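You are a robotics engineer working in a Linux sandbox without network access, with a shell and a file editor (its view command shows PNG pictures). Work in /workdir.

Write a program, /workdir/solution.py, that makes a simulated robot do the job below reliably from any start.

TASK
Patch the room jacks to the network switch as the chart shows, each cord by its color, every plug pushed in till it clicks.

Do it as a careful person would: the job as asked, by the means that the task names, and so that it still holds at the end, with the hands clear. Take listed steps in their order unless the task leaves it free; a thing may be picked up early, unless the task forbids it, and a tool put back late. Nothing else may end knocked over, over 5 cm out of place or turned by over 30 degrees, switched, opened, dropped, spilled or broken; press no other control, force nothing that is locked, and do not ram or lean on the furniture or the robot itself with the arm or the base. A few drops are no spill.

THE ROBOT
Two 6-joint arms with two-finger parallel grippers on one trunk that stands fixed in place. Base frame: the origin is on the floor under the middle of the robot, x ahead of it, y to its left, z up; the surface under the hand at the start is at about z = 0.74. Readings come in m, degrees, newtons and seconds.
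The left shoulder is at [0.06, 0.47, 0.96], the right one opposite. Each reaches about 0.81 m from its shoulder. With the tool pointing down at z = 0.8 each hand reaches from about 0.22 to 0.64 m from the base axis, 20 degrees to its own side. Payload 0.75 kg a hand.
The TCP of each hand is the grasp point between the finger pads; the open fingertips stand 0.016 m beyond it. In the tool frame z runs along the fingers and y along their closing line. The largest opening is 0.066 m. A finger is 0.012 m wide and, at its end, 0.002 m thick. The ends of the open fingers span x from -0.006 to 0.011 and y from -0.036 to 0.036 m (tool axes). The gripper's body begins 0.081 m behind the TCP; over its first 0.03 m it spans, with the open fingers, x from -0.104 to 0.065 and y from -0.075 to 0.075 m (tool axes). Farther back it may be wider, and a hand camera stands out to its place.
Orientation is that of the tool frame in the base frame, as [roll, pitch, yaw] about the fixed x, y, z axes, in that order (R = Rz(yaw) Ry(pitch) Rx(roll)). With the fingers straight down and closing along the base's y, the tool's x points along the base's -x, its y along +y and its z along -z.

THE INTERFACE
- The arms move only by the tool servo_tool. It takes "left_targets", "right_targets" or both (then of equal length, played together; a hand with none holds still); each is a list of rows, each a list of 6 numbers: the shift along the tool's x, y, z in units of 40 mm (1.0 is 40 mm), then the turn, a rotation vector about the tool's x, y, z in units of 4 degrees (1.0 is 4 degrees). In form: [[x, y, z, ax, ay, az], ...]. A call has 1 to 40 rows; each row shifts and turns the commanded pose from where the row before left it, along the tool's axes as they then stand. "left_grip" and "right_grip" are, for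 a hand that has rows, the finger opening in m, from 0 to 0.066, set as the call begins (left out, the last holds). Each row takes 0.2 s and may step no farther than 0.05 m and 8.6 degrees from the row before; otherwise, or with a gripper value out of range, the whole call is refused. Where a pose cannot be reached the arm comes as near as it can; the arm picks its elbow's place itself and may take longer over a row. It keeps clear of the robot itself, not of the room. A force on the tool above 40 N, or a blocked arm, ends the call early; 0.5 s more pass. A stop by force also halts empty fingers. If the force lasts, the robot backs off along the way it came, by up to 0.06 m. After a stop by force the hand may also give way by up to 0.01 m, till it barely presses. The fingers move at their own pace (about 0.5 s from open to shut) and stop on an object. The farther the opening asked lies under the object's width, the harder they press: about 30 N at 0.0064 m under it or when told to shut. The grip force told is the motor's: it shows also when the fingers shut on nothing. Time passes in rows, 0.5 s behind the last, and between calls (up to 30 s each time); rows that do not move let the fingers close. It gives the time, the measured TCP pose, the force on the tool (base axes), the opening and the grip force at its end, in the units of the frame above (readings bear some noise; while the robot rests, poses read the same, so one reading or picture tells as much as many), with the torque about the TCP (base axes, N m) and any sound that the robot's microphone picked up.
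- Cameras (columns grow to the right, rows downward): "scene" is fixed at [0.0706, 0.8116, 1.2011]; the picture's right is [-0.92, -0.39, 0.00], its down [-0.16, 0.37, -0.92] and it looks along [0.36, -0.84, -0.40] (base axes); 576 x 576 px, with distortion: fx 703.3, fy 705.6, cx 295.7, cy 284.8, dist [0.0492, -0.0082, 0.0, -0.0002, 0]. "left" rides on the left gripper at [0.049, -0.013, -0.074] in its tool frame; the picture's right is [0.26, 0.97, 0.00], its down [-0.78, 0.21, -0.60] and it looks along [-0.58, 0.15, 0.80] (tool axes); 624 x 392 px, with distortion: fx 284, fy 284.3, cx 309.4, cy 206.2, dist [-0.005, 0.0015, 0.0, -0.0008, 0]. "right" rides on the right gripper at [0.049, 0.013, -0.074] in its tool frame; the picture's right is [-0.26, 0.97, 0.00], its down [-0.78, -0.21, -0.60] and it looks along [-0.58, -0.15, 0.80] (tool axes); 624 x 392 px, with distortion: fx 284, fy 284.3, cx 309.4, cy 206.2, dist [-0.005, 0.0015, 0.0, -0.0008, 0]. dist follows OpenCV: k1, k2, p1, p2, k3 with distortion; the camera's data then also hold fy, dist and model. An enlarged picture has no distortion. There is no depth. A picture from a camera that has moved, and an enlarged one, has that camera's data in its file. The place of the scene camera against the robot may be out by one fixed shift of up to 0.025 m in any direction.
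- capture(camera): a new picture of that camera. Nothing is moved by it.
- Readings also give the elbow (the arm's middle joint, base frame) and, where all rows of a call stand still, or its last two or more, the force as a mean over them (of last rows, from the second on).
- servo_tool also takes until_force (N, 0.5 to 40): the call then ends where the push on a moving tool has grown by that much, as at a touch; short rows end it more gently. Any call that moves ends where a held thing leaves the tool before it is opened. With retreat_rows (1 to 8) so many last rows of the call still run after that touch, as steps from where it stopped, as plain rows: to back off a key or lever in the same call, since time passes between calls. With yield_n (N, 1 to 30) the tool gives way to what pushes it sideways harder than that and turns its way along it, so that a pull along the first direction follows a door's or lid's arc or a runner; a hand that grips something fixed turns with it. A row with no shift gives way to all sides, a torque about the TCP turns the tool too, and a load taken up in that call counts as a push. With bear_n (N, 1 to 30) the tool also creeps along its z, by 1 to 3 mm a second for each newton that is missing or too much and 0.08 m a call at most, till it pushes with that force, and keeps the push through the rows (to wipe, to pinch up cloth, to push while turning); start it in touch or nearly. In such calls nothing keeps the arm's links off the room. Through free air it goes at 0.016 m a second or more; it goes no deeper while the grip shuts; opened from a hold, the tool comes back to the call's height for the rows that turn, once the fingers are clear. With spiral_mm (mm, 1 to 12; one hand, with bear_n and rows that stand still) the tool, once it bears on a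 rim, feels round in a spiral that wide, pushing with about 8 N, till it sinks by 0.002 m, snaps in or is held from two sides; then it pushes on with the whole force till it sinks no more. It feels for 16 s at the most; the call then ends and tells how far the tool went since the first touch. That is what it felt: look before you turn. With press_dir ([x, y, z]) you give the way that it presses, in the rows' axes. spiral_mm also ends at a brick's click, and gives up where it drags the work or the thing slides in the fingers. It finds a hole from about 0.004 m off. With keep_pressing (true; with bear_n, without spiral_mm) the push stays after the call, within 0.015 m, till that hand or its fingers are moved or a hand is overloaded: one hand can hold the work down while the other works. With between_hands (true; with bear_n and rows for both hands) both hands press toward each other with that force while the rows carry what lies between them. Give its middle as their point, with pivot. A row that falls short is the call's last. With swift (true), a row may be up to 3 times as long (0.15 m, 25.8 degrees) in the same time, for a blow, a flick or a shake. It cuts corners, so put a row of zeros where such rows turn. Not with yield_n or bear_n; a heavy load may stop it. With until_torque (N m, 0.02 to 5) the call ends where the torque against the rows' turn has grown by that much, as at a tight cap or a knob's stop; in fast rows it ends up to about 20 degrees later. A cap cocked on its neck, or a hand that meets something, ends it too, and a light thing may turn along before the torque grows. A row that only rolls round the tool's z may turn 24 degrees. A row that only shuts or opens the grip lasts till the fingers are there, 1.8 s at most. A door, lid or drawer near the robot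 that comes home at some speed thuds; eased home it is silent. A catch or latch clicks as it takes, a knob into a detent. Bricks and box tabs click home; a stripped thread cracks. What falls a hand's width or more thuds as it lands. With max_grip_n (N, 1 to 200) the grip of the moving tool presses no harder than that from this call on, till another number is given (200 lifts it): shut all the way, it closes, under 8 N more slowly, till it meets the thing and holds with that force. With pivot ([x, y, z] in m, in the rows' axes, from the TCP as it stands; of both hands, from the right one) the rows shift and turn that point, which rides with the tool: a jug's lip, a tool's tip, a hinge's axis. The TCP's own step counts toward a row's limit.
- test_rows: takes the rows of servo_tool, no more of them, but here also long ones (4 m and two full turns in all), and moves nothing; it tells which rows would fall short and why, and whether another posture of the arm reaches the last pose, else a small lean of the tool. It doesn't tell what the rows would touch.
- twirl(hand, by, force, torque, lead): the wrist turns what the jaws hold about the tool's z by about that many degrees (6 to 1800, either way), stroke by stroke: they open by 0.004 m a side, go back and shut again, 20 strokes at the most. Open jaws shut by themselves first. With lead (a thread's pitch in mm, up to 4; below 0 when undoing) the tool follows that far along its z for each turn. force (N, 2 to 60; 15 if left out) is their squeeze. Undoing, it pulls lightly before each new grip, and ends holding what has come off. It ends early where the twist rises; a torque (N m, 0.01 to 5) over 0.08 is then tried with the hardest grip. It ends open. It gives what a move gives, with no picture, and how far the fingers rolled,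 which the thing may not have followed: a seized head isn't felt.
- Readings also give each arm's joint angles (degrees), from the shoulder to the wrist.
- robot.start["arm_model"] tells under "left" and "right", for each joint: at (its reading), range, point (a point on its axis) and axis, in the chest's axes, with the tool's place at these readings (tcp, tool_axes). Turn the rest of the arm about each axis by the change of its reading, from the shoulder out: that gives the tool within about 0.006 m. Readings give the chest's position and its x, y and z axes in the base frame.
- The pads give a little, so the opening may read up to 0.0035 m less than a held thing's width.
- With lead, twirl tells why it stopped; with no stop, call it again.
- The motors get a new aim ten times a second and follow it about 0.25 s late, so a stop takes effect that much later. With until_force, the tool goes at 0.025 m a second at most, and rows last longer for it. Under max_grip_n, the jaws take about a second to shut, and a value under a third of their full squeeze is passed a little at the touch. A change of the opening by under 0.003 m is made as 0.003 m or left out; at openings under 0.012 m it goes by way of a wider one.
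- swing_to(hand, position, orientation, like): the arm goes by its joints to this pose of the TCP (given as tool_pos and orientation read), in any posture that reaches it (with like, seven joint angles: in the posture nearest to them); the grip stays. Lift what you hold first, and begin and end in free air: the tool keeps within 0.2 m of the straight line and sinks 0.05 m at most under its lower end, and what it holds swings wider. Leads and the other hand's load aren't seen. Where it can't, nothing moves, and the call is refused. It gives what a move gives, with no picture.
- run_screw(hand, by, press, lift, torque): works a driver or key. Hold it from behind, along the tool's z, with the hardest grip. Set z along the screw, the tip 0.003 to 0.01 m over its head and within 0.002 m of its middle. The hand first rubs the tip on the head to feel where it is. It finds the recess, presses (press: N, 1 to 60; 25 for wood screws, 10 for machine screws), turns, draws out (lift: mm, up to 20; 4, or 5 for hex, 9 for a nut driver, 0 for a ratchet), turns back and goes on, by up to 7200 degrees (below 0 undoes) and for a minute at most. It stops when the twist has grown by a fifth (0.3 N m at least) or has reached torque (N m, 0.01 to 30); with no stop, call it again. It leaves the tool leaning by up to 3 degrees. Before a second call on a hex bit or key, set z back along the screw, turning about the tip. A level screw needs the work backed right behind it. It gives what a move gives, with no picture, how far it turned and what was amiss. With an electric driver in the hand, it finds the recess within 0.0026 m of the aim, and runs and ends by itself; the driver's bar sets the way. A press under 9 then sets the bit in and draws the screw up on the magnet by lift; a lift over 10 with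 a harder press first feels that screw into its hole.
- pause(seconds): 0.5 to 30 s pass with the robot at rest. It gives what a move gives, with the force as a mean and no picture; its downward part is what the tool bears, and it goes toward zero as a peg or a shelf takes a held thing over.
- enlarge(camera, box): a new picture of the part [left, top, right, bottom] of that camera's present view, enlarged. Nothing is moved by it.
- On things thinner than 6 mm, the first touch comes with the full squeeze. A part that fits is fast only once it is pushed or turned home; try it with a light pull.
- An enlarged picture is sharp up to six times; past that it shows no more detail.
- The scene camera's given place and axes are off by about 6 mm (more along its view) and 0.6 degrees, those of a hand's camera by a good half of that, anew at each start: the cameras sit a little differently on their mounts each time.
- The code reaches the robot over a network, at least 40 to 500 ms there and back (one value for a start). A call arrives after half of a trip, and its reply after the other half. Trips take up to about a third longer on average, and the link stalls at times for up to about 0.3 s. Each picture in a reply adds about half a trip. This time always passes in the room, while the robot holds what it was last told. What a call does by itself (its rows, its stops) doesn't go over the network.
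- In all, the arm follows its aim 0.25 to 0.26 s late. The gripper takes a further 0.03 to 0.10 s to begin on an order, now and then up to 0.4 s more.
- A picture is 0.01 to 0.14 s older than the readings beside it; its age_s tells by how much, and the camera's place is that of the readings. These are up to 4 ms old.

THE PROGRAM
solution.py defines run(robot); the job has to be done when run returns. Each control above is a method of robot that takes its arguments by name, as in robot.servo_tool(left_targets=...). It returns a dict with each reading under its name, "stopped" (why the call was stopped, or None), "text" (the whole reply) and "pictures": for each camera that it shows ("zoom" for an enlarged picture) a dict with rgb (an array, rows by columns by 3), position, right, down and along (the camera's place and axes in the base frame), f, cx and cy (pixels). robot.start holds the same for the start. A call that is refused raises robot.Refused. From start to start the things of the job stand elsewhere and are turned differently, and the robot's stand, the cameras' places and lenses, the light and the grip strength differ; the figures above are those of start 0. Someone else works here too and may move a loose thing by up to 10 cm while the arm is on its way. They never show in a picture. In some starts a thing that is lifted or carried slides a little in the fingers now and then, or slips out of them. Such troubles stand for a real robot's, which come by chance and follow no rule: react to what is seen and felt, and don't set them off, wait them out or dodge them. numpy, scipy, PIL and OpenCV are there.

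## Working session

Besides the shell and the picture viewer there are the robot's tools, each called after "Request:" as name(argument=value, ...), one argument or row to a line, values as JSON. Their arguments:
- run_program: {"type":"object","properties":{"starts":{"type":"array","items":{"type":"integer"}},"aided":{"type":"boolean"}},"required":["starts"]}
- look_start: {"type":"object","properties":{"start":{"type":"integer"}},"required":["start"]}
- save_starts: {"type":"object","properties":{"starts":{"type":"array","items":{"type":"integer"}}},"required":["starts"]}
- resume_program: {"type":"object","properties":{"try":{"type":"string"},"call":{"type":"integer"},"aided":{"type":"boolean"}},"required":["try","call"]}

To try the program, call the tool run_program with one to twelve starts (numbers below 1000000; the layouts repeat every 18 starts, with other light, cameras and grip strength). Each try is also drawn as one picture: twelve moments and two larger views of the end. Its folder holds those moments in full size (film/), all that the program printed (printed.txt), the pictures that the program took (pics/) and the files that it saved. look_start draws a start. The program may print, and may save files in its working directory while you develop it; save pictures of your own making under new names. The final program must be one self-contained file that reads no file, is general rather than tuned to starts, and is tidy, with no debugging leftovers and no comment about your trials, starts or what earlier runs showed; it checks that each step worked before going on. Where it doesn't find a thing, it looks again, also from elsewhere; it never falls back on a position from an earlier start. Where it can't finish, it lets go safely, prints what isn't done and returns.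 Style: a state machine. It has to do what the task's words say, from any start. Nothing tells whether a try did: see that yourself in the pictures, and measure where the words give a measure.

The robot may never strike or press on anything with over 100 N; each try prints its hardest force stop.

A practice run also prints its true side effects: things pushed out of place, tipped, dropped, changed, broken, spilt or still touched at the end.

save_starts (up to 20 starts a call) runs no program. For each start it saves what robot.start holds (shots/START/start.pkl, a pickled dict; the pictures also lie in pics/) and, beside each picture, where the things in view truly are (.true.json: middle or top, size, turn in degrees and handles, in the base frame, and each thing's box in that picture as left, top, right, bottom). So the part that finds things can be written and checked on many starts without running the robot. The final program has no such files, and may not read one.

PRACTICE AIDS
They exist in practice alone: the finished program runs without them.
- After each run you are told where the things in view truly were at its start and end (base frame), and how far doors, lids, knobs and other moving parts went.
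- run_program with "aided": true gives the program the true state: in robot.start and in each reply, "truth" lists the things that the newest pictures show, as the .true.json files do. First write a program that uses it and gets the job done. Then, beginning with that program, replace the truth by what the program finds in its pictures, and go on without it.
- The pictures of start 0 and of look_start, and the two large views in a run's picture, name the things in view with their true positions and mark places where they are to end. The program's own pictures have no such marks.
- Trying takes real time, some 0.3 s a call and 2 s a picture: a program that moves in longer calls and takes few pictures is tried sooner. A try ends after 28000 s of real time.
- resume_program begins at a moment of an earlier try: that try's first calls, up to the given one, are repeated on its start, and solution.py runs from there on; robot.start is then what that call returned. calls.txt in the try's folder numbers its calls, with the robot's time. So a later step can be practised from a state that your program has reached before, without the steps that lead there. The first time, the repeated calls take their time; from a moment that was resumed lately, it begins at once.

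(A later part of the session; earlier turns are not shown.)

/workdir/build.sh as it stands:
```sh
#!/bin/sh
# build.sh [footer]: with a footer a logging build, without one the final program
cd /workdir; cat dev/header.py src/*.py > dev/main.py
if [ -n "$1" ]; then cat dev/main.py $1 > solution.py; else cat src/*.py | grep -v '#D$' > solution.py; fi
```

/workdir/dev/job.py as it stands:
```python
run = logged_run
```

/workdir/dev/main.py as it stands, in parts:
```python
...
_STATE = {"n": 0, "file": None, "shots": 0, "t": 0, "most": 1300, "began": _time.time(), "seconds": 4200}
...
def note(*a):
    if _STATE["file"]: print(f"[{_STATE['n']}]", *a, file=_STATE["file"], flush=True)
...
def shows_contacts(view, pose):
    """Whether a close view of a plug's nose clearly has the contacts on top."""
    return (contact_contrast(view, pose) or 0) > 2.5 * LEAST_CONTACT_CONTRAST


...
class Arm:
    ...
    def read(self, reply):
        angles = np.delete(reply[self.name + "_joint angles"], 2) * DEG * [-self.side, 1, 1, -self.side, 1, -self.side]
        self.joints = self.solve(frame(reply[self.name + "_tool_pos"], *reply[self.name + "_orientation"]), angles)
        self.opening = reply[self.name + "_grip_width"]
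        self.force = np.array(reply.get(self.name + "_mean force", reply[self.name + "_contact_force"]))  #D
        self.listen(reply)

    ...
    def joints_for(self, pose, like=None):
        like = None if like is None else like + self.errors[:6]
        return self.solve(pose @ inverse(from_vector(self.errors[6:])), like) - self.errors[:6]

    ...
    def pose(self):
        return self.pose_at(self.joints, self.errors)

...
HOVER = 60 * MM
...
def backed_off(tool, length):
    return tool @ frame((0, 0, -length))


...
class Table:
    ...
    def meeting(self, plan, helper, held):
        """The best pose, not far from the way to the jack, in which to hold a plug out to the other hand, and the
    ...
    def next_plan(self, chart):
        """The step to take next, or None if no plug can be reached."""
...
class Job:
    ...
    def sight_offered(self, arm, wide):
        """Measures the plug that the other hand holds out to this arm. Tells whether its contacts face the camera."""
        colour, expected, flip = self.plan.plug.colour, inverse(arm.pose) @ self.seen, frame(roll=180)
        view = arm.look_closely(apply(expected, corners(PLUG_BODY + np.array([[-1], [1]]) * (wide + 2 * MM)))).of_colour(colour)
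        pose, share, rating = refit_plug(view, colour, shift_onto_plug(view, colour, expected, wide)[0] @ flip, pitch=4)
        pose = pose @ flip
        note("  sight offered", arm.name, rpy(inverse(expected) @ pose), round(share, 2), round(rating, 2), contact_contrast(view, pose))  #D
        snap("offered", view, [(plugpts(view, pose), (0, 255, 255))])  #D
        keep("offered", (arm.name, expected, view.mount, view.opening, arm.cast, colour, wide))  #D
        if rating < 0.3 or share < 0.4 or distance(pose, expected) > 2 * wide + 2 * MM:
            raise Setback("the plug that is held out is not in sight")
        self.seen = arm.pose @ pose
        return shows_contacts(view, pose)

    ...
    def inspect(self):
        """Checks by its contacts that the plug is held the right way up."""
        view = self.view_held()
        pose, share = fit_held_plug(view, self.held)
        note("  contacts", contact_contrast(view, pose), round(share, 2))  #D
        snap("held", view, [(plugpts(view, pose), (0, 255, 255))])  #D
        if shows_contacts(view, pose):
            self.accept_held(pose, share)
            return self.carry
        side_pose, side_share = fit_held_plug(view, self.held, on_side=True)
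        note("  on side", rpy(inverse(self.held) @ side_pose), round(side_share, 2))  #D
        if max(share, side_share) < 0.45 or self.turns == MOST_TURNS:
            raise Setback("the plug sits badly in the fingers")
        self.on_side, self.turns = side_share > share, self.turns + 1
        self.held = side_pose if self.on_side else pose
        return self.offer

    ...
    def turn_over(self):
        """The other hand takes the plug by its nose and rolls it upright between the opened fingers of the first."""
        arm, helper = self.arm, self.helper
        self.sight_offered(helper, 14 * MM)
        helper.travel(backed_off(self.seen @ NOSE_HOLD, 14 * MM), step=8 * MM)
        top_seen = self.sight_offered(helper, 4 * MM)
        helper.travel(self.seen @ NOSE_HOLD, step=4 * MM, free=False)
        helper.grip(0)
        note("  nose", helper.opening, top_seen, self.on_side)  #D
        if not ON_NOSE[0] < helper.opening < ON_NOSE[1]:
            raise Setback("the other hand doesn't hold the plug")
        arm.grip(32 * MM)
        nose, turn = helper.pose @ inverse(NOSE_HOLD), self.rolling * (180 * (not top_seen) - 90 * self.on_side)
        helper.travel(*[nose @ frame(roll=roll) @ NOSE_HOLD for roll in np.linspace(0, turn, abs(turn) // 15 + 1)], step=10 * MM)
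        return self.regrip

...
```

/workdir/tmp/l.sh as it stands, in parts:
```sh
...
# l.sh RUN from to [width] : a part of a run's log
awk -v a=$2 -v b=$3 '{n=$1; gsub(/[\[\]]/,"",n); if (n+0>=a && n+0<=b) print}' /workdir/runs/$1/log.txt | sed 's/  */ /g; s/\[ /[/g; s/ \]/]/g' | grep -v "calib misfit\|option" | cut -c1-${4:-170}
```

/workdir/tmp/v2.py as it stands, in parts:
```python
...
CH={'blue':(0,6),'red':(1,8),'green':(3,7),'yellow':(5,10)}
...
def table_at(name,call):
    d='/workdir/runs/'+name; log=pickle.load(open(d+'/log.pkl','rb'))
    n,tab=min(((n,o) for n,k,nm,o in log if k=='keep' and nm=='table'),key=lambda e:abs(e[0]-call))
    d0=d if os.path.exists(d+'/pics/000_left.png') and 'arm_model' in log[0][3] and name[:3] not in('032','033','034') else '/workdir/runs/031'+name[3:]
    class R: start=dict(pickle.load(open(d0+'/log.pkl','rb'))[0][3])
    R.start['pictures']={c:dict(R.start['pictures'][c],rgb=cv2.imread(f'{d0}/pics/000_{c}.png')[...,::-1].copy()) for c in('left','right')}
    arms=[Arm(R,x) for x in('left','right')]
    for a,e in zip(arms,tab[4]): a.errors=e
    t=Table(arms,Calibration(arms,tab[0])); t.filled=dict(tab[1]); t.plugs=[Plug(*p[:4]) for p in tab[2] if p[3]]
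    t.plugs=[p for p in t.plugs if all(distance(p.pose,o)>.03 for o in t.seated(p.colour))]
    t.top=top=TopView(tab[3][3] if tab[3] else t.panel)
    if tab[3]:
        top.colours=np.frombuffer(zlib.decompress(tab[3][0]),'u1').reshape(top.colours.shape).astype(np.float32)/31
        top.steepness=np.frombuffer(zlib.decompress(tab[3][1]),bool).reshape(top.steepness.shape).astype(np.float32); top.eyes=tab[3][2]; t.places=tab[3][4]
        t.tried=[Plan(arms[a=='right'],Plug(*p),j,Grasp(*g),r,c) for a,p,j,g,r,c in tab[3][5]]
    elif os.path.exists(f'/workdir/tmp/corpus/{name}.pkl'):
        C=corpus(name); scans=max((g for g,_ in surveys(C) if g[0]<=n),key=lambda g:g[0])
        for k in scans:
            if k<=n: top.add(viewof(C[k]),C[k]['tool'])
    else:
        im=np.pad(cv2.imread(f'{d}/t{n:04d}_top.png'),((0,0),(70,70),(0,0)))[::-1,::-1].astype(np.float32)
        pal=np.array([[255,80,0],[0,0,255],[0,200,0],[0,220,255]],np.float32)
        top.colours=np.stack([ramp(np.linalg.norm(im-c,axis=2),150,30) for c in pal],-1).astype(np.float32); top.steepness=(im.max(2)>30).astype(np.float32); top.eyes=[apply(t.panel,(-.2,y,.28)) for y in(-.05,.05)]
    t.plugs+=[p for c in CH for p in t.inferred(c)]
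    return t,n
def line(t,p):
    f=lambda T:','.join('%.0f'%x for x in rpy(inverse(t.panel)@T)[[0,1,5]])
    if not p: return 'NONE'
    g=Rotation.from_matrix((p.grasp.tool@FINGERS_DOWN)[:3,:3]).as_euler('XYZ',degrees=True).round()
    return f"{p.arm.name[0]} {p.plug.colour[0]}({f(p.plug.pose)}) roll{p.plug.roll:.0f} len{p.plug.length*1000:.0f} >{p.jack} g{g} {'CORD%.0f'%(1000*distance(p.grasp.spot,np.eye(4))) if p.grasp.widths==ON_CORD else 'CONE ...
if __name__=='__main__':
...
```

```bash
cd /workdir && sed -i "s/'CONE%.0f'%p.grasp.spin/'CONE'/; s/Grasp(\*g)/Grasp(*(g if len(g)==7 else g[:6]+g[8:]))/" tmp/v2.py && cat > dev/force.sh <<'EOF'
#!/bin/sh
cd /workdir; ./build.sh dev/job.py
python3 - <<'P'
s=open('solution.py').read()
s=s.replace("self.rolling * (180 * (not top_seen) - 90 * self.on_side)","self.rolling * (_FORCE[0] or 180 * (not top_seen) - 90 * self.on_side)")
s=s.replace("""        if shows_contacts(view, pose):
            self.accept_held""","""        todo = _FORCED.get(len(self.table.filled), []); _FORCE[0] = todo.pop(0) if todo else 0
        if _FORCE[0]:
            note("FORCED", _FORCE[0]); self.held, self.on_side = pose, False
            return self.offer
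        if shows_contacts(view, pose):
            self.accept_held""")
s+="\n_FORCE=[0]; _FORCED={0:[90],1:[180,90],2:[180]}; _STATE['most']=330\n"
open('solution.py','w').write(s)
P
EOF
chmod +x dev/force.sh && dev/force.sh && cat > tmp/mt.py <<'EOF'
import sys; sys.path.insert(0,'/workdir/tmp')
from v2 import *
import main as M
M.note=lambda *a: print(*a) if 'meeting' in a[0] else None
for name,call in (('035_start66',55),('035_start66',300),('035_start79',55),('035_start78',250),('035_start71',400),('035_start68',250)):
    t,n=table_at(name,call); t0=time.time(); p=t.next_plan(CH); print(name,n,line(t,p),round(time.time()-t0,1))
    if p.resting is None:
        p.arm.joints=p.arm.joints_for(backed_off(p.plug.pose@p.grasp.tool,HOVER)); t0=time.time()
        m=t.meeting(p,[a for a in t.arms if a is not p.arm][0],p.grasp.held); print('   ',m is not None,round(time.time()-t0,1))
EOF
python3 tmp/mt.py
```

```text
035_start66 55 l g(-22,-26,84) roll2 len480 >7 g[-24.   0. 180.] CONE rest -100,0,84 cost 2.8 5.9
035_start66 307 l y(-176,-103,-76) roll0 len480 >10 g[-16. -18.   0.]   cost 10.5 2.5
  meeting [265.  50. 890.   0. -40. -90.] 1 1.4 [ -50.   14.  129. -115.   34.  138.] [ 60.  23. 106.  74.  26.  81.]
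    True 0.1
035_start79 54 l r(-45,84,-120) roll1 len480 >1 g[ 13.  18. 180.]  rest -145,40,-120 cost 3.3 5.4
035_start78 255 l g(-94,-29,67) roll-3 len480 >3 g[ -0. -25.   0.]   cost -2.4 1.2
  meeting [295.  -0. 890.   0. -40. -90.] 1 1.5 [ -49.   23.  118. -114.   42.  140.] [ 51.  19. 113.  81.  31.  74.]
    True 0.1
035_start71 409 l y(-114,5,-95) roll4 len480 >5 g[ -0. -38.   0.]   cost 7.1 0.9
  meeting [355. 150. 890.   0. -25. -90.] 1 1.6 [-23.  17. 127. -96.  59. 143.] [55. 45. 76. 91. 31. 72.]
    True 0.1
035_start68 258 l y(-224,-25,-104) roll0 len468 >10 g[-16.  -1.   4.] CORD72 rest -130,-120,-79 cost 16.3 2.7
```

Request:
run_program(
  starts=[80,82,85,88],
)

```text
start 80: the program ran to its end; ended at 747 s after 330 calls; force stops 0; side effects: none; picture: runs/036_start80/film.png
truly, at the start (base frame, m): blue plug middle [0.295, -0.157, 0.746], turned -6.0 degrees; red patch cord middle [0.341, 0.163, 0.743]; red plug middle [0.344, 0.038, 0.746], turned -168.0 degrees; red plug middle [0.391, 0.049, 0.746], turned -168.0 degrees; green patch cord middle [0.398, -0.307, 0.743]; green plug middle [0.353, -0.191, 0.746], turned 10.0 degrees; green plug middle [0.4, -0.182, 0.746], turned 10.0 degrees; yellow patch cord middle [0.282, 0.057, 0.743]; yellow plug middle [0.29, -0.067, 0.746], turned -165.0 degrees; yellow plug middle [0.337, -0.055, 0.746], turned -165.0 degrees; beige star tile middle [0.37, -0.435, 0.745], turned -89.0 degrees; black and red corner tile middle [0.46, -0.435, 0.745], turned -88.0 degrees; black border strip middle [0.285, -0.465, 0.747], turned -90.0 degrees; plain red tile middle [0.55, -0.435, 0.745], turned -2.0 degrees; chrome sleeve middle [0.31, 0.38, 0.763], turned -90.0 degrees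; patch chart middle [0.704, -0.047, 0.873], turned -97.0 degrees
truly, at the end (base frame, m): blue patch cord middle [0.258, -0.275, 0.743]; blue plug middle [0.25, -0.152, 0.746], turned -9.0 degrees; blue plug middle [0.295, -0.157, 0.746], turned -7.0 degrees; red patch cord middle [0.335, 0.139, 0.764]; red plug middle [0.421, 0.062, 0.747], turned -59.0 degrees; red plug middle [0.453, 0.12, 0.79], turned -90.0 degrees; green patch cord middle [0.348, -0.04, 0.771]; green plug middle [0.453, 0.06, 0.79], turned -90.0 degrees; green plug middle [0.453, -0.11, 0.79], turned -90.0 degrees; yellow patch cord middle [0.282, 0.059, 0.743]; yellow plug middle [0.337, -0.055, 0.746], turned -166.0 degrees; black border strip middle [0.285, -0.465, 0.747], turned -90.0 degrees; beige star tile middle [0.37, -0.435, 0.745], turned -89.0 degrees; plain red tile middle [0.37, -0.52, 0.745], turned -3.0 degrees; green tile spacer middle [0.295, -0.578, 0.753], turned -90.0 degrees; black and red corner tile middle [0.46, -0.435, 0.745], turned -88.0 degrees
cut off by the development budget

start 82: the program ran to its end; ended at 737 s after 330 calls; force stops 1, the hardest at 40 N; side effects: patch green a is still touched; picture: runs/036_start82/film.png
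truly, at the start (base frame, m): blue patch cord middle [0.239, -0.031, 0.743]; blue plug middle [0.251, 0.093, 0.746], turned -16.0 degrees; blue plug middle [0.297, 0.08, 0.746], turned -16.0 degrees; red patch cord middle [0.406, 0.366, 0.743]; red plug middle [0.393, 0.242, 0.746], turned -175.0 degrees; red plug middle [0.441, 0.246, 0.746], turned -175.0 degrees; green patch cord middle [0.39, 0.014, 0.743]; green plug middle [0.397, 0.138, 0.746], turned -14.0 degrees; green plug middle [0.444, 0.126, 0.746], turned -14.0 degrees; yellow patch cord middle [0.26, 0.299, 0.743]; yellow plug middle [0.276, 0.176, 0.746], turned -162.0 degrees; yellow plug middle [0.321, 0.191, 0.746], turned -162.0 degrees; chrome sleeve middle [0.31, 0.53, 0.763], turned -90.0 degrees; red scrap tray middle [0.44, 0.56, 0.754], turned -90.0 degrees; worn brown cartridge middle [0.328, 0.61, 0.783], turned -90.0 degrees; beige star tile middle [0.37, -0.285, 0.745], turned -89.0 degrees
truly, at the end (base frame, m): blue patch cord middle [0.245, -0.027, 0.743]; blue plug middle [0.27, 0.089, 0.746], turned -24.0 degrees; blue plug middle [0.287, 0.091, 0.746], turned -12.0 degrees; red patch cord middle [0.406, 0.366, 0.743]; red plug middle [0.393, 0.242, 0.746], turned -175.0 degrees; red plug middle [0.441, 0.246, 0.746], turned -175.0 degrees; green patch cord middle [0.344, 0.133, 0.767]; green plug middle [0.41, 0.201, 0.788], turned -90.0 degrees; green plug middle [0.453, 0.041, 0.79], turned -92.0 degrees; yellow patch cord middle [0.26, 0.299, 0.743]; yellow plug middle [0.276, 0.176, 0.746], turned -161.0 degrees; yellow plug middle [0.321, 0.191, 0.746], turned -162.0 degrees; green tile spacer middle [0.295, -0.428, 0.753], turned -90.0 degrees; green tile spacer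 middle [0.295, -0.481, 0.753], turned -90.0 degrees; plain red tile middle [0.37, -0.37, 0.745], turned -3.0 degrees; black border strip middle [0.285, -0.315, 0.747], turned -90.0 degrees
cut off by the development budget

start 85: the program ran to its end; ended at 750 s after 330 calls; force stops 0; side effects: patch red a is still touched; picture: runs/036_start85/film.png
truly, at the start (base frame, m): blue patch cord middle [0.26, -0.199, 0.743]; blue plug middle [0.239, -0.076, 0.746], turned -1.0 degrees; blue plug middle [0.287, -0.077, 0.746], turned -1.0 degrees; red patch cord middle [0.436, 0.196, 0.743]; red plug middle [0.381, 0.084, 0.746], turned 165.0 degrees; red plug middle [0.427, 0.072, 0.746], turned 165.0 degrees; green patch cord middle [0.447, -0.266, 0.743]; green plug middle [0.359, -0.177, 0.746], turned 33.0 degrees; green plug middle [0.399, -0.151, 0.746], turned 33.0 degrees; yellow patch cord middle [0.343, 0.086, 0.743]; yellow plug middle [0.319, -0.034, 0.746], turned 176.0 degrees; yellow plug middle [0.367, -0.037, 0.746], turned 176.0 degrees; beige star tile middle [0.37, -0.435, 0.745], turned -89.0 degrees; chrome sleeve middle [0.31, 0.38, 0.763], turned -90.0 degrees; black border strip middle [0.285, -0.465, 0.747], turned -90.0 degrees; black and red corner tile middle [0.46, -0.435, 0.745], turned -88.0 degrees
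truly, at the end (base frame, m): blue patch cord middle [0.265, -0.197, 0.743]; blue plug middle [0.239, -0.076, 0.746], turned -1.0 degrees; blue plug middle [0.29, -0.074, 0.746], turned 0.0 degrees; red patch cord middle [0.308, 0.082, 0.852]; red plug middle [0.266, 0.083, 0.88], turned 180.0 degrees; red plug middle [0.453, 0.12, 0.79], turned -89.0 degrees; green patch cord middle [0.447, -0.266, 0.743]; green plug middle [0.359, -0.177, 0.746], turned 33.0 degrees; green plug middle [0.399, -0.151, 0.746], turned 33.0 degrees; yellow patch cord middle [0.34, 0.087, 0.743]; yellow plug middle [0.333, -0.03, 0.746], turned -174.0 degrees; yellow plug middle [0.367, -0.037, 0.746], turned 176.0 degrees; worn brown cartridge middle [0.328, 0.46, 0.783], turned -90.0 degrees; chrome sleeve middle [0.31, 0.38, 0.763], turned -90.0 degrees; lever handle middle [0.272, 0.61, 0.755], turned 180.0 degrees; red scrap tray middle [0.44, 0.41, 0.754], turned -90.0 degrees
cut off by the development budget

start 88: the program ran to its end; ended at 673 s after 330 calls; force stops 0; side effects: none; picture: runs/036_start88/film.png
truly, at the start (base frame, m): blue patch cord middle [0.253, -0.286, 0.743]; blue plug middle [0.266, -0.163, 0.746], turned -17.0 degrees; blue plug middle [0.312, -0.177, 0.746], turned -17.0 degrees; red patch cord middle [0.393, 0.199, 0.743]; red plug middle [0.387, 0.074, 0.746], turned -172.0 degrees; red plug middle [0.434, 0.081, 0.746], turned -172.0 degrees; green patch cord middle [0.392, -0.165, 0.743]; green plug middle [0.328, -0.057, 0.746], turned 20.0 degrees; green plug middle [0.373, -0.041, 0.746], turned 20.0 degrees; yellow patch cord middle [0.281, 0.196, 0.743]; yellow plug middle [0.254, 0.075, 0.746],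 turned 178.0 degrees; yellow plug middle [0.302, 0.073, 0.746], turned 178.0 degrees; chrome sleeve middle [0.31, 0.38, 0.763], turned -90.0 degrees; beige star tile middle [0.37, -0.435, 0.745], turned -89.0 degrees; black and red corner tile middle [0.46, -0.435, 0.745], turned -88.0 degrees; black border strip middle [0.285, -0.465, 0.747], turned -90.0 degrees
truly, at the end (base frame, m): blue patch cord middle [0.253, -0.286, 0.743]; blue plug middle [0.266, -0.163, 0.746], turned -17.0 degrees; blue plug middle [0.312, -0.177, 0.746], turned -17.0 degrees; red patch cord middle [0.353, -0.01, 0.768]; red plug middle [0.453, -0.14, 0.79], turned -90.0 degrees; red plug middle [0.453, 0.119, 0.79], turned -88.0 degrees; green patch cord middle [0.392, -0.165, 0.743]; green plug middle [0.328, -0.059, 0.746], turned 21.0 degrees; green plug middle [0.373, -0.041, 0.746], turned 20.0 degrees; yellow patch cord middle [0.28, 0.195, 0.743]; yellow plug middle [0.255, 0.073, 0.746], turned 180.0 degrees; yellow plug middle [0.302, 0.073, 0.746], turned 178.0 degrees; worn brown cartridge middle [0.328, 0.46, 0.783], turned -90.0 degrees; chrome sleeve middle [0.31, 0.38, 0.763], turned -90.0 degrees; lever handle middle [0.272, 0.61, 0.755], turned 180.0 degrees; red scrap tray middle [0.44, 0.41, 0.754], turned -90.0 degrees
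cut off by the development budget
```

```bash
cd /workdir; for s in 80 82 85 88; do echo "== $s"; grep -h "FORCED\|meeting\|offered\|nose\|contacts\|on side\|SETBACK\|!!\|PLAN" runs/036_start$s/log.txt | sed 's/  */ /g; s/\[ /[/g; s/ \]/]/g; s/\(\.[0-9][0-9][0-9]\)[0-9]*/\1/g; s/sight offered/SO/' | cut -c1-130; done
```

```text
== 80
[45] PLAN right green [-69. -146. -43.6 0. 0. 100.4] jack 7 grasp [-6. -24. -13.] 26 rest None 4.1 
[59] contacts 0.144 0.84
[59] FORCED 90
[59] meeting [355. -150. 890. -0. -25. 90.] -1 1.6 [26. 12. 123. 75. 46. -119.] [-55. 45. 75. -91. 31. -73.]
[62] SO left [5.4 -4. 4.9 -0.5 0.8 0.2] 0.84 1.0 None
[64] SO left [-0.7 -0.1 0.1 1.1 -0. -1.7] 0.63 1.0 0.264
[66] nose 0.010 True False
[69] SO right [5.9 0.9 -3. 1.9 10.6 -1.3] 0.68 0.55 0.001
[75] contacts 0.005 0.47
[75] on side [-7.6 0.1 3.8 0.1 -8.8 -1.4] 0.89
[75] meeting [355. -150. 890. -0. -25. 90.] -1 0.7 [30. 12. 118. 58. 43. -100.] [-55. 45. 75. -91. 31. -73.]
[78] SO left [7.2 -2.8 -3.8 0.4 -6.3 -2.8] 0.73 0.72 None
[80] SO left [-2.2 -0.5 0.3 0.7 4.7 2.6] 0.65 0.61 0.318
[82] nose 0.010 True True
[85] SO right [0.4 -1.2 -3.5 0.3 -1.3 2.3] 0.81 0.94 0.083
[91] contacts 0.187 0.9
[102] !! ['heard: snap']
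[113] PLAN right green [-71.6 -20.6 -43.6 0. 0. 52.3] jack 3 grasp [-0. -18. 0.] 22 rest [-175. 80. -43.6 0. 0. 77.3] -1.4 
[138] PLAN left green [-169.1 77.1 -43.6 0. 0. 76.6] jack 3 grasp [-0. -25. 0.] 22 rest None -2.7 
[153] contacts 0.108 0.79
[153] FORCED 180
[153] meeting [265. -100. 890. 0. -40. -90.] 1 1.1 [-61. 32. 102. -117. 31. 134.] [43. 5. 134. 92. 33. 58.]
[157] SO right [-2.3 -5.7 -5.8 -1.3 -0.2 1.2] 0.81 0.9 0.151
[159] SO right [2.6 0.1 1.7 -1.3 -1.2 1.] 0.81 0.9 0.296
[161] nose 0.010 True False
[165] SO left [-0. 0.7 0.3 -3. -1.9 2.9] 0.79 0.88 0.001
[171] contacts 0.001 0.62
[171] FORCED 90
[171] meeting [265. -100. 890. 0. -40. -90.] 1 0.8 [-61. 32. 102. -117. 30. 135.] [43. 5. 134. 92. 33. 58.]
[174] SO right [1.8 -5.1 -3.8 -0.2 -1. 2.1] 0.76 0.94 0.000
[176] SO right [0.3 0. 1.3 -0.8 -0.3 0.8] 0.77 0.95 0.000
[178] nose 0.010 False False
[181] SO left [2.8 0.9 -2.4 1.3 -0.5 3.2] 0.59 0.76 0.003
[187] contacts 0.006 0.43
[187] on side [-6. -0.2 3.8 2.9 4.4 0.8] 0.61
[187] meeting [265. -100. 890. 0. -40. -90.] 1 0.8 [-60. 35. 101. -121. 37. 138.] [43. 5. 134. 92. 33. 58.]
[190] SO right [3.6 -5.1 2.8 -4.3 -8.9 4.8] 0.79 0.43 None
[192] SO right [-1.4 0.7 1.8 0.1 6.7 0.4] 0.68 0.69 0.000
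[194] nose 0.010 False True
[197] SO left [3.3 -0.2 -2.4 -4.3 -6.8 -0.6] 0.75 0.85 0.084
[203] contacts 0.154 0.8
[213] !! ['heard: snap']
[226] PLAN left red [-72.8 62.6 -43.6 0. 0. -77.6] jack 1 grasp [16. -18. 0.] 20 rest None 4.4 
[240] contacts 0.160 0.8
[240] FORCED 180
[240] meeting [355. 100. 890. 0. -40. -90.] 1 0.7 [-31. 19. 120. -89. 48. 130.] [53. 36. 80. 61. 32. 101.]
[243] SO right [1.4 -5.2 -2.3 -1.5 -1.2 1.8] 0.78 0.93 None
[245] SO right [-1.6 0.5 0.5 -0.4 0.3 -0.4] 0.76 0.95 0.331
[247] nose 0.010 True False
[251] SO left [0.2 1.6 2.1 -1.4 -0.8 2.3] 0.65 0.92 0.001
[257] contacts 0.000 0.63
[257] on side [1.9 0.5 -3.2 0.2 3.2 -0.9] 0.49
[257] meeting [355. 100. 890. 0. -40. -90.] 1 0.4 [-30. 22. 122. -95. 53. 138.] [53. 36. 80. 61. 32. 101.]
[260] SO right [0. -6.2 -0.2 -2.3 -6.5 1.2] 0.73 0.88 None
[262] SO right [-0.4 0.3 1.3 -0.6 -0. 0.1] 0.64 0.96 0.000
[264] nose 0.010 False False
[268] SO left [-4. 1.9 9.8 5.7 2.9 5.7] 0.66 0.91 0.009
[274] contacts 0.145 0.83
[274] SETBACK inspect the hand has no room at the jack 
[290] PLAN left red [-160.6 18. -43.6 0. 0. -78.4] jack 1 grasp [-0. -25. 0.] 22 rest None -5.4 
[304] contacts 0.109 0.79
[315] !! ['heard: snap']
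[326] PLAN left red [-37.6 76.8 -43.6 0. 0. -60.] jack 8 grasp [24. 0. 0.] 16 rest [-100. -40. -43.6 0. 0. -85.] -4.2 ROLL88 CONE
== 82
[50] PLAN left green [-20.9 12.7 -43.6 0. 0. 76.1] jack 7 grasp [-24. 0. 180.] 16 rest [-115. 40. -43.6 0. 0. 76.1] 2.3 CONE
[77] PLAN left green [-112.5 41.1 -43.6 0. 0. 82.4] jack 7 grasp [-0. -32. 0.] 22 rest None -8.2 
[91] contacts 0.158 0.86
[91] FORCED 90
[91] meeting [325. -0. 890. 0. -40. -90.] 1 0.8 [-45. 29. 116. -116. 48. 148.] [48. 22. 107. 77. 31. 76.]
[95] SO right [4.4 3. 4.1 -0.5 0.3 0.8] 0.87 0.86 None
[97] SO right [-2.1 0. -0.5 -0.3 0.7 0.7] 0.74 0.9 0.365
[99] nose 0.010 True False
[102] SO left [7.7 0.6 -6.7 -2.1 -2.8 0.6] 0.67 0.68 0.010
[108] contacts 0.021 0.48
[108] SETBACK inspect the plug sits badly in the fingers 
[126] PLAN left green [-107.3 139.5 -41.3 0. 9.8 39.9] jack 7 grasp [-0. -25. 0.] 22 rest None -8.6 
[139] contacts 0.121 0.85
[150] !! ['stopped in row 4 (left hand): the force on the tool passed its limit at 40 N (the readings are from after the stop); th
[151] !! ['heard: snap']
[163] PLAN left green [-47.3 -4. -43.6 0. 0. -9.4] jack 3 grasp [-0. -25. 0.] 22 rest None -4.6 
[177] contacts 0.114 0.86
[177] FORCED 180
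[177] meeting [325. 100. 890. 0. -40. -90.] 1 0.9 [-34. 18. 129. -102. 49. 146.] [56. 34. 85. 62. 29. 99.]
[180] SO right [4.3 1.6 3.9 0.6 1. 0.7] 0.85 0.96 0.218
[182] SO right [0.2 0.3 0.5 -0.7 -0.1 0.8] 0.75 0.95 0.361
[184] nose 0.010 True False
[188] SO left [1.7 -1.2 0.2 -0.5 1.7 1.2] 0.65 0.89 0.001
[194] contacts 0.002 0.59
[194] FORCED 90
[194] meeting [325. 100. 890. 0. -40. -90.] 1 0.5 [-34. 18. 129. -102. 49. 146.] [56. 34. 85. 62. 29. 99.]
[197] SO right [5.8 2.7 4.2 0.6 0.5 0.2] 0.93 0.92 0.001
[199] SO right [0.7 0.3 0.4 -0.7 -0.2 0.7] 0.74 0.93 0.001
[201] nose 0.010 False False
[204] SO left [1.2 1.3 -5. 0.9 6.2 1.6] 0.66 0.51 0.003
[210] contacts 0.002 0.45
[210] on side [3. 0.9 -5.5 1.9 15.4 1.3] 0.57
[210] meeting [325. 100. 890. 0. -25. -90.] 1 0.5 [-32. 18. 128. -97. 52. 143.] [54. 36. 94. 108. 33. 54.]
[213] SO right [-22.8 11.4 -9.8 2.8 -7.9 -1.1] 0.49 0.09 None
[213] SETBACK turn_over the plug that is held out is not in sight 
[232] PLAN left green [-115.6 -13.8 -43.6 0. 0. -11.7] jack 3 grasp [-0. -18. 0.] 22 rest None -15.6 ROLL172 
[246] contacts 0.001 0.64
[246] on side [-3.3 -0.4 1.2 3.3 19.3 1.5] 0.53
[246] meeting [325. 100. 890. 0. -40. -90.] 1 1.2 [-35. 17. 125. -90. 44. 131.] [56. 34. 85. 62. 29. 99.]
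[249] SO right [4.6 2.7 4.2 -0. 1. 0.4] 0.93 0.91 0.001
[251] SO right [-0.8 0.1 -0.2 -0.5 -0. 0.5] 0.91 0.9 0.001
[253] nose 0.010 False False
[257] SO left [-0.2 -0.1 2.9 1. 7.3 1.5] 0.65 0.86 0.005
[263] contacts 0.186 0.87
[263] SETBACK inspect the hand has no room at the jack 
[298] PLAN left green [-157.6 -50.9 -38.6 0. 20.2 -83.7] jack 3 grasp [22. -25. 0.] 20 rest None -5.2 ROLL122 
[312] contacts 0.004 0.42
[312] on side [-2.7 -0.1 -3.3 0.8 7.8 0.4] 0.58
[312] meeting [295. 100. 890. 0. -25. -90.] 1 0.9 [-38. 12. 131. -94. 41. 135.] [57. 33. 98. 115. 31. 47.]
[315] SO right [5.8 -1.7 -3.3 -1.2 -4.6 6.] 0.82 0.92 None
[317] SO right [-0. 0.9 0.5 0. 3.8 -0.1] 0.84 0.71 0.000
[319] nose 0.010 False True
[322] SO left [2.3 1.7 -3.1 -1.4 1.9 0.4] 0.68 0.85 0.007
[328] contacts 0.226 0.85
== 85
[43] PLAN left red [-43.2 84.4 -43.6 0. 0. -105.5] jack 1 grasp [22. -18. -0.] 20 rest None 2.7 
[47] PLAN left red [-43.2 84.4 -43.6 0. 0. -105.5] jack 1 grasp [24. 0. 0.] 16 rest [-115. 60. -43.6 0. 0. -80.5] 3.5 CONE
[75] PLAN left red [-115.3 59. -43.6 0. 0. -80.5] jack 1 grasp [-0. -25. 0.] 22 rest None -8.1 
[89] contacts 0.182 0.87
[89] FORCED 90
[89] meeting [325. 50. 890. 0. -40. -90.] 1 0.8 [-41. 22. 122. -109. 46. 145.] [53. 28. 97. 68. 31. 90.]
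[92] SO right [2.1 -3.3 -0.8 0.2 -1. 0.9] 0.76 0.96 None
[94] SO right [-1.2 0.1 0.9 0.1 0.1 -0.7] 0.79 0.94 0.301
[96] nose 0.010 True False
[99] SO left [7.6 6.5 -0.7 0.4 9.1 3.8] 0.69 0.5 0.004
[105] contacts 0.031 0.41
[105] SETBACK inspect the plug sits badly in the fingers 
[121] PLAN left red [-117.9 -51.8 -43.6 0. 0. -43.1] jack 1 grasp [-0. -32. 0.] 22 rest None -7.9 ROLL-174 
[135] contacts 0.000 0.62
[135] on side [-5.2 -0.1 2.9 0.2 6.4 1.3] 0.71
[135] meeting [295. -50. 890. 0. -25. -90.] 1 1.2 [-55. 29. 107. -109. 35. 135.] [43. 19. 127. 111. 48. 38.]
[138] SO right [-13.2 -3.2 -4.1 3.3 1.5 0.7] 0.74 0.38 0.001
[140] SO right [7.5 0.6 1.3 0.3 -2. -0.9] 0.7 0.35 0.002
[142] nose 0.012 False True
[145] SO left [-2.6 4.3 -1.6 4.4 -5.1 4.] 0.48 0.94 0.005
[151] contacts None 0.5
[151] on side [2.8 1. -4.1 1.4 16.3 2.2] 0.56
[151] meeting [295. -50. 890. 0. -25. -90.] 1 0.8 [-52. 32. 111. -122. 48. 149.] [43. 19. 127. 111. 48. 38.]
[154] SO right [4.7 -1.2 5.4 -1.2 -3.9 11.2] 0.81 0.87 None
[156] SO right [-0.8 0.1 -0.2 1.1 0.5 -0.5] 0.88 1.0 0.000
[158] nose 0.010 False True
[161] SO left [3.7 0.9 1.9 0.4 -10.9 -4.5] 0.76 0.44 0.262
[167] contacts 0.313 0.68
[178] !! ['heard: snap']
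[189] PLAN left red [-19.5 102.5 -43.6 0. 0. -41.8] jack 8 grasp [-0. 0. 12.] 16 rest [-115. -60. -43.6 0. 0. -41.8] -5.2 ROLL90 T
[192] PLAN right red [-19.5 102.5 -43.6 0. 0. -41.8] jack 8 grasp [40. 0. 0.] 16 rest [-115. -100. -43.6 0. 0. -16.8] -5.0 ROLL90 
[212] !! ['heard: thud']
[220] PLAN right red [-165.5 -116.8 -43.6 0. 0. -124.8] jack 8 grasp [11. -23. 26.] 30 rest None -2.9 ROLL-152 
[234] contacts 0.000 0.55
[234] FORCED 180
[234] meeting [355. 50. 890. -0. -40. 90.] -1 1.2 [47. 33. 99. 98. 40. -120.] [-41. 20. 110. -73. 37. -71.]
[238] SO left [1.7 -0.9 1.9 0.5 0.5 -1.5] 0.95 0.9 None
[240] SO left [-0. -0.4 0.7 0.3 0. -0.1] 0.82 0.93 0.000
[242] nose 0.010 False False
[246] SO right [-0.6 4.3 -6. 1.7 0. -2.2] 0.73 0.89 0.126
[252] contacts 0.206 0.89
[252] FORCED 90
[252] meeting [355. 50. 890. -0. -40. 90.] -1 0.8 [47. 33. 98. 99. 41. -122.] [-41. 20. 110. -73. 37. -71.]
[255] SO left [2.5 -0.4 1.3 0.7 -0.1 -0.7] 0.88 0.92 None
[257] SO left [0.2 -0.1 1.3 0.5 0.2 -1.1] 0.73 0.94 0.475
[259] nose 0.010 True False
[262] SO right [5.4 0.6 -0.6 0.1 -0.1 -0.7] 0.73 1.0 0.005
[268] contacts 0.005 0.45
[268] on side [-2.2 -0.2 -0.8 1.5 -0.4 0.] 0.69
[268] meeting [355. 50. 890. -0. -40. 90.] -1 0.8 [48. 33. 99. 101. 39. -125.] [-41. 20. 110. -73. 37. -71.]
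[271] SO left [-1.8 -3.1 -2.8 -0.6 -5.4 0.1] 0.64 0.7 None
[273] SO left [1.5 0.6 -5.9 -7.3 -1.6 -0.6] 0.53 0.34 0.000
[275] nose 0.010 False True
[278] SO right [-6.8 -8. -6.4 -4.6 -6.7 4.] 0.5 0.82 0.003
[284] contacts 0.001 0.49
[284] on side [-3.3 0.4 0.3 -0.6 9.7 -0.5] 0.62
[284] meeting [355. 50. 890. -0. -40. 90.] -1 0.9 [46. 37. 100. 113. 50. -137.] [-41. 20. 110. -73. 37. -71.]
[287] SO left [3.3 0.4 -6.2 5. -2.7 -4.7] 0.57 0.42 None
[289] SO left [1.9 -0.1 0.6 -5.8 0.1 -4.] 0.45 0.59 0.001
[291] nose 0.006 False True
[294] SO right [11.1 -0.6 -11.7 -0.9 -0.9 0.8] 0.65 0.9 0.001
[294] SETBACK regrip the plug that is held out is not in sight 
[315] PLAN right red [-211.4 -14.4 -43.6 0. 0. -75.] jack 8 grasp [-8. -18. 0.] 20 rest None -2.1 ROLL-178 
[329] contacts 0.001 0.58
[329] on side [-0.8 0.3 -1.5 1. 6.5 -0.2] 0.62
[329] meeting [265. 100. 890. -0. -40. 90.] -1 1.5 [61. 32. 102. 117. 31. -133.] [-45. 6. 132. -87. 33. -58.]
== 88
[45] PLAN left red [-31.7 93.1 -43.6 0. 0. -82.5] jack 1 grasp [22. -18. -0.] 20 rest None 4.1 
[58] SETBACK take the fingers don't hold the plug 
[67] PLAN left red [-31.5 93. -43.6 0. 0. -82.6] jack 1 grasp [24. 0. 0.] 16 rest [-115. 60. -43.6 0. 0. -82.6] 4.9 CONE
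[95] PLAN left red [-109.6 58.6 -43.6 0. 0. -83.] jack 1 grasp [-0. -25. 0.] 22 rest None -8.4 
[109] contacts 0.243 0.84
[109] FORCED 90
[109] meeting [325. 50. 890. 0. -40. -90.] 1 0.8 [-38. 22. 121. -110. 47. 144.] [53. 27. 98. 70. 26. 88.]
[112] SO right [5.5 -2. -5.2 -0.7 -0.8 0.2] 0.8 0.94 0.168
[114] SO right [-0.7 0.1 0.5 0.1 0.1 0.1] 0.76 0.96 0.352
[116] nose 0.010 True False
[119] SO left [-1.4 5.3 -5.9 3.3 5. 2.4] 0.67 0.45 0.003
[125] contacts 0.003 0.45
[125] on side [-1.4 -0.1 2.4 -2.1 -3.9 -1.5] 0.73
[125] meeting [325. 50. 890. 0. -40. -90.] 1 0.4 [-41. 20. 122. -110. 40. 141.] [53. 27. 98. 70. 26. 88.]
[128] SO right [4.2 -2. 3.3 0.2 -1.6 0.9] 0.83 0.99 None
[130] SO right [-0.2 0.6 0.3 -0.1 0.2 -0.1] 0.78 0.8 0.351
[132] nose 0.010 True True
[135] SO left [-3.1 -2.1 -1.3 3.6 8.6 1.2] 0.72 0.88 0.006
[141] contacts 0.355 0.86
[152] !! ['heard: snap']
[163] PLAN left red [-64.4 69.5 -43.6 0. 0. -40.5] jack 8 grasp [-0. -18. 0.] 22 rest [-130. 0. -43.6 0. 0. -40.5] -4.0 
[191] PLAN right red [-127.4 -5.3 -40.7 0. 24.2 -56.] jack 8 grasp [-6. -24. -13.] 26 rest None -15.4 ROLL-168 
[194] PLAN right red [-131.9 -8.1 -43.6 0. 0. -60.7] jack 8 grasp [-0. 0. 0.] 16 rest [-130. -120. -43.6 0. 0. -60.7] 1.3 CONE
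[196] PLAN left red [-131.7 -8.1 -39.3 0. -10.6 -61.] jack 8 grasp [-0. 11. -0.] 16 rest [-175. -80. -43.6 0. 0. -61.] 2.5 TAIL48
[224] PLAN right red [-175.2 -77.3 -43.6 0. 0. -76.9] jack 8 grasp [-0. -18. 0.] 22 rest None -4.5 
[239] contacts 0.219 0.9
[239] FORCED 180
[239] meeting [295. 50. 890. -0. -40. 90.] -1 1.3 [55. 27. 105. 96. 27. -117.] [-45. 13. 121. -87. 31. -64.]
[243] SO left [5.7 -7.2 -0.4 0.3 0.2 -0.1] 0.93 0.93 0.340
[245] SO left [-2.2 0.5 -0.4 1.6 0.5 -1.4] 0.59 0.99 0.467
[247] nose 0.010 True False
[251] SO right [-0.8 0.4 -2.9 1.1 0.7 -2.5] 0.76 0.92 0.002
[257] contacts 0.001 0.58
[257] FORCED 90
[257] meeting [295. 50. 890. -0. -40. 90.] -1 0.8 [55. 27. 105. 96. 27. -116.] [-45. 13. 121. -87. 31. -64.]
[260] SO left [6.6 -7.8 -0.4 0.8 0. -0.] 0.93 0.92 0.001
[262] SO left [-0.3 -0.7 0.6 0.8 0.1 -0.5] 0.75 0.91 0.001
[264] nose 0.010 False False
[267] SO right [5.1 2.3 -9.2 -3.3 -2.3 -5.1] 0.56 0.78 0.004
[273] contacts 0.002 0.45
[273] on side [-3.1 -0.4 1. 2.6 0.1 0.4] 0.69
[273] meeting [325. 50. 890. -0. -40. 90.] -1 1.1 [53. 29. 102. 94. 27. -116.] [-42. 16. 116. -82. 34. -67.]
[276] SO left [-7.8 0.8 -14.5 -7.1 -5.9 1.8] 0.61 0.29 None
[276] SETBACK turn_over the plug that is held out is not in sight 
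[295] PLAN right red [-161.4 -109.5 -43.6 0. 0. -102.] jack 8 grasp [7. -31. 14.] 26 rest None -5.3 
[309] contacts 0.194 0.65
[320] !! ['heard: snap']
```

```bash
cd /workdir && cat tmp/jj.py; python3 tmp/jj.py 036 4 0.55 80:62,80:64,80:69,80:75,80:78,80:80,80:85,80:91,82:213,88:276,85:271,85:273,85:278,85:138,80:268,82:257
```

```text
import sys,cv2,glob,numpy as np
# jj.py run cols scale start:call[:name] ... : montage over several starts
run=sys.argv[1]; cols=int(sys.argv[2]); sc=float(sys.argv[3]); ims=[]
for a in sys.argv[4:]:
    p=a.split(':'); d=sorted(glob.glob(f'/workdir/runs/{run}_start{p[0]}'))[0]
    for n in p[1].split(','):
        if n[0]=='p':
            sys.path.insert(0,'/workdir/dev'); import replay; replay.load(f'{run}_start{p[0]}'); fs=[replay.FILES[d][int(n[1:])]]
        else: fs=sorted(glob.glob(f'{d}/s{int(n):04d}_*.jpg'))[:1]
        for f in fs:
            im=cv2.imread(f)
            if '/pics/' in f: im=(255*(im/255.)**.7).astype(np.uint8)[::-1,::-1].copy()
            if sc!=1: im=cv2.resize(im,None,fx=sc,fy=sc,interpolation=cv2.INTER_AREA if sc<1 else cv2.INTER_CUBIC)
            cv2.putText(im,p[0]+':'+f.split('/')[-1][:-4],(3,14),0,0.5,(0,255,255),1); ims.append(im)
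H=max(i.shape[0] for i in ims);W=max(i.shape[1] for i in ims); rows=(len(ims)+cols-1)//cols
M=np.zeros((rows*H,cols*W,3),np.uint8)
for k,i in enumerate(ims): M[k//cols*H:k//cols*H+i.shape[0],k%cols*W:k%cols*W+i.shape[1]]=i
cv2.imwrite('/workdir/tmp/m.png',M)
```

View /workdir/tmp/m.png

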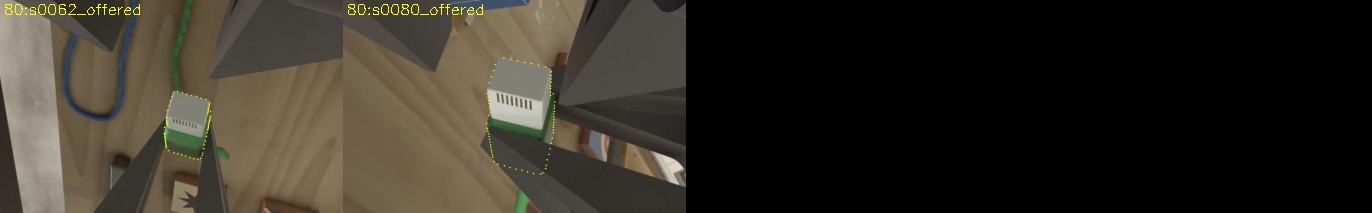

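```bash
cd /workdir && python3 tmp/jj.py 036 4 0.55 80:69,75,78,85,268 82:213,257,102,108 88:276 85:271,273,278,138,99,135
```

```text
(no output)
```

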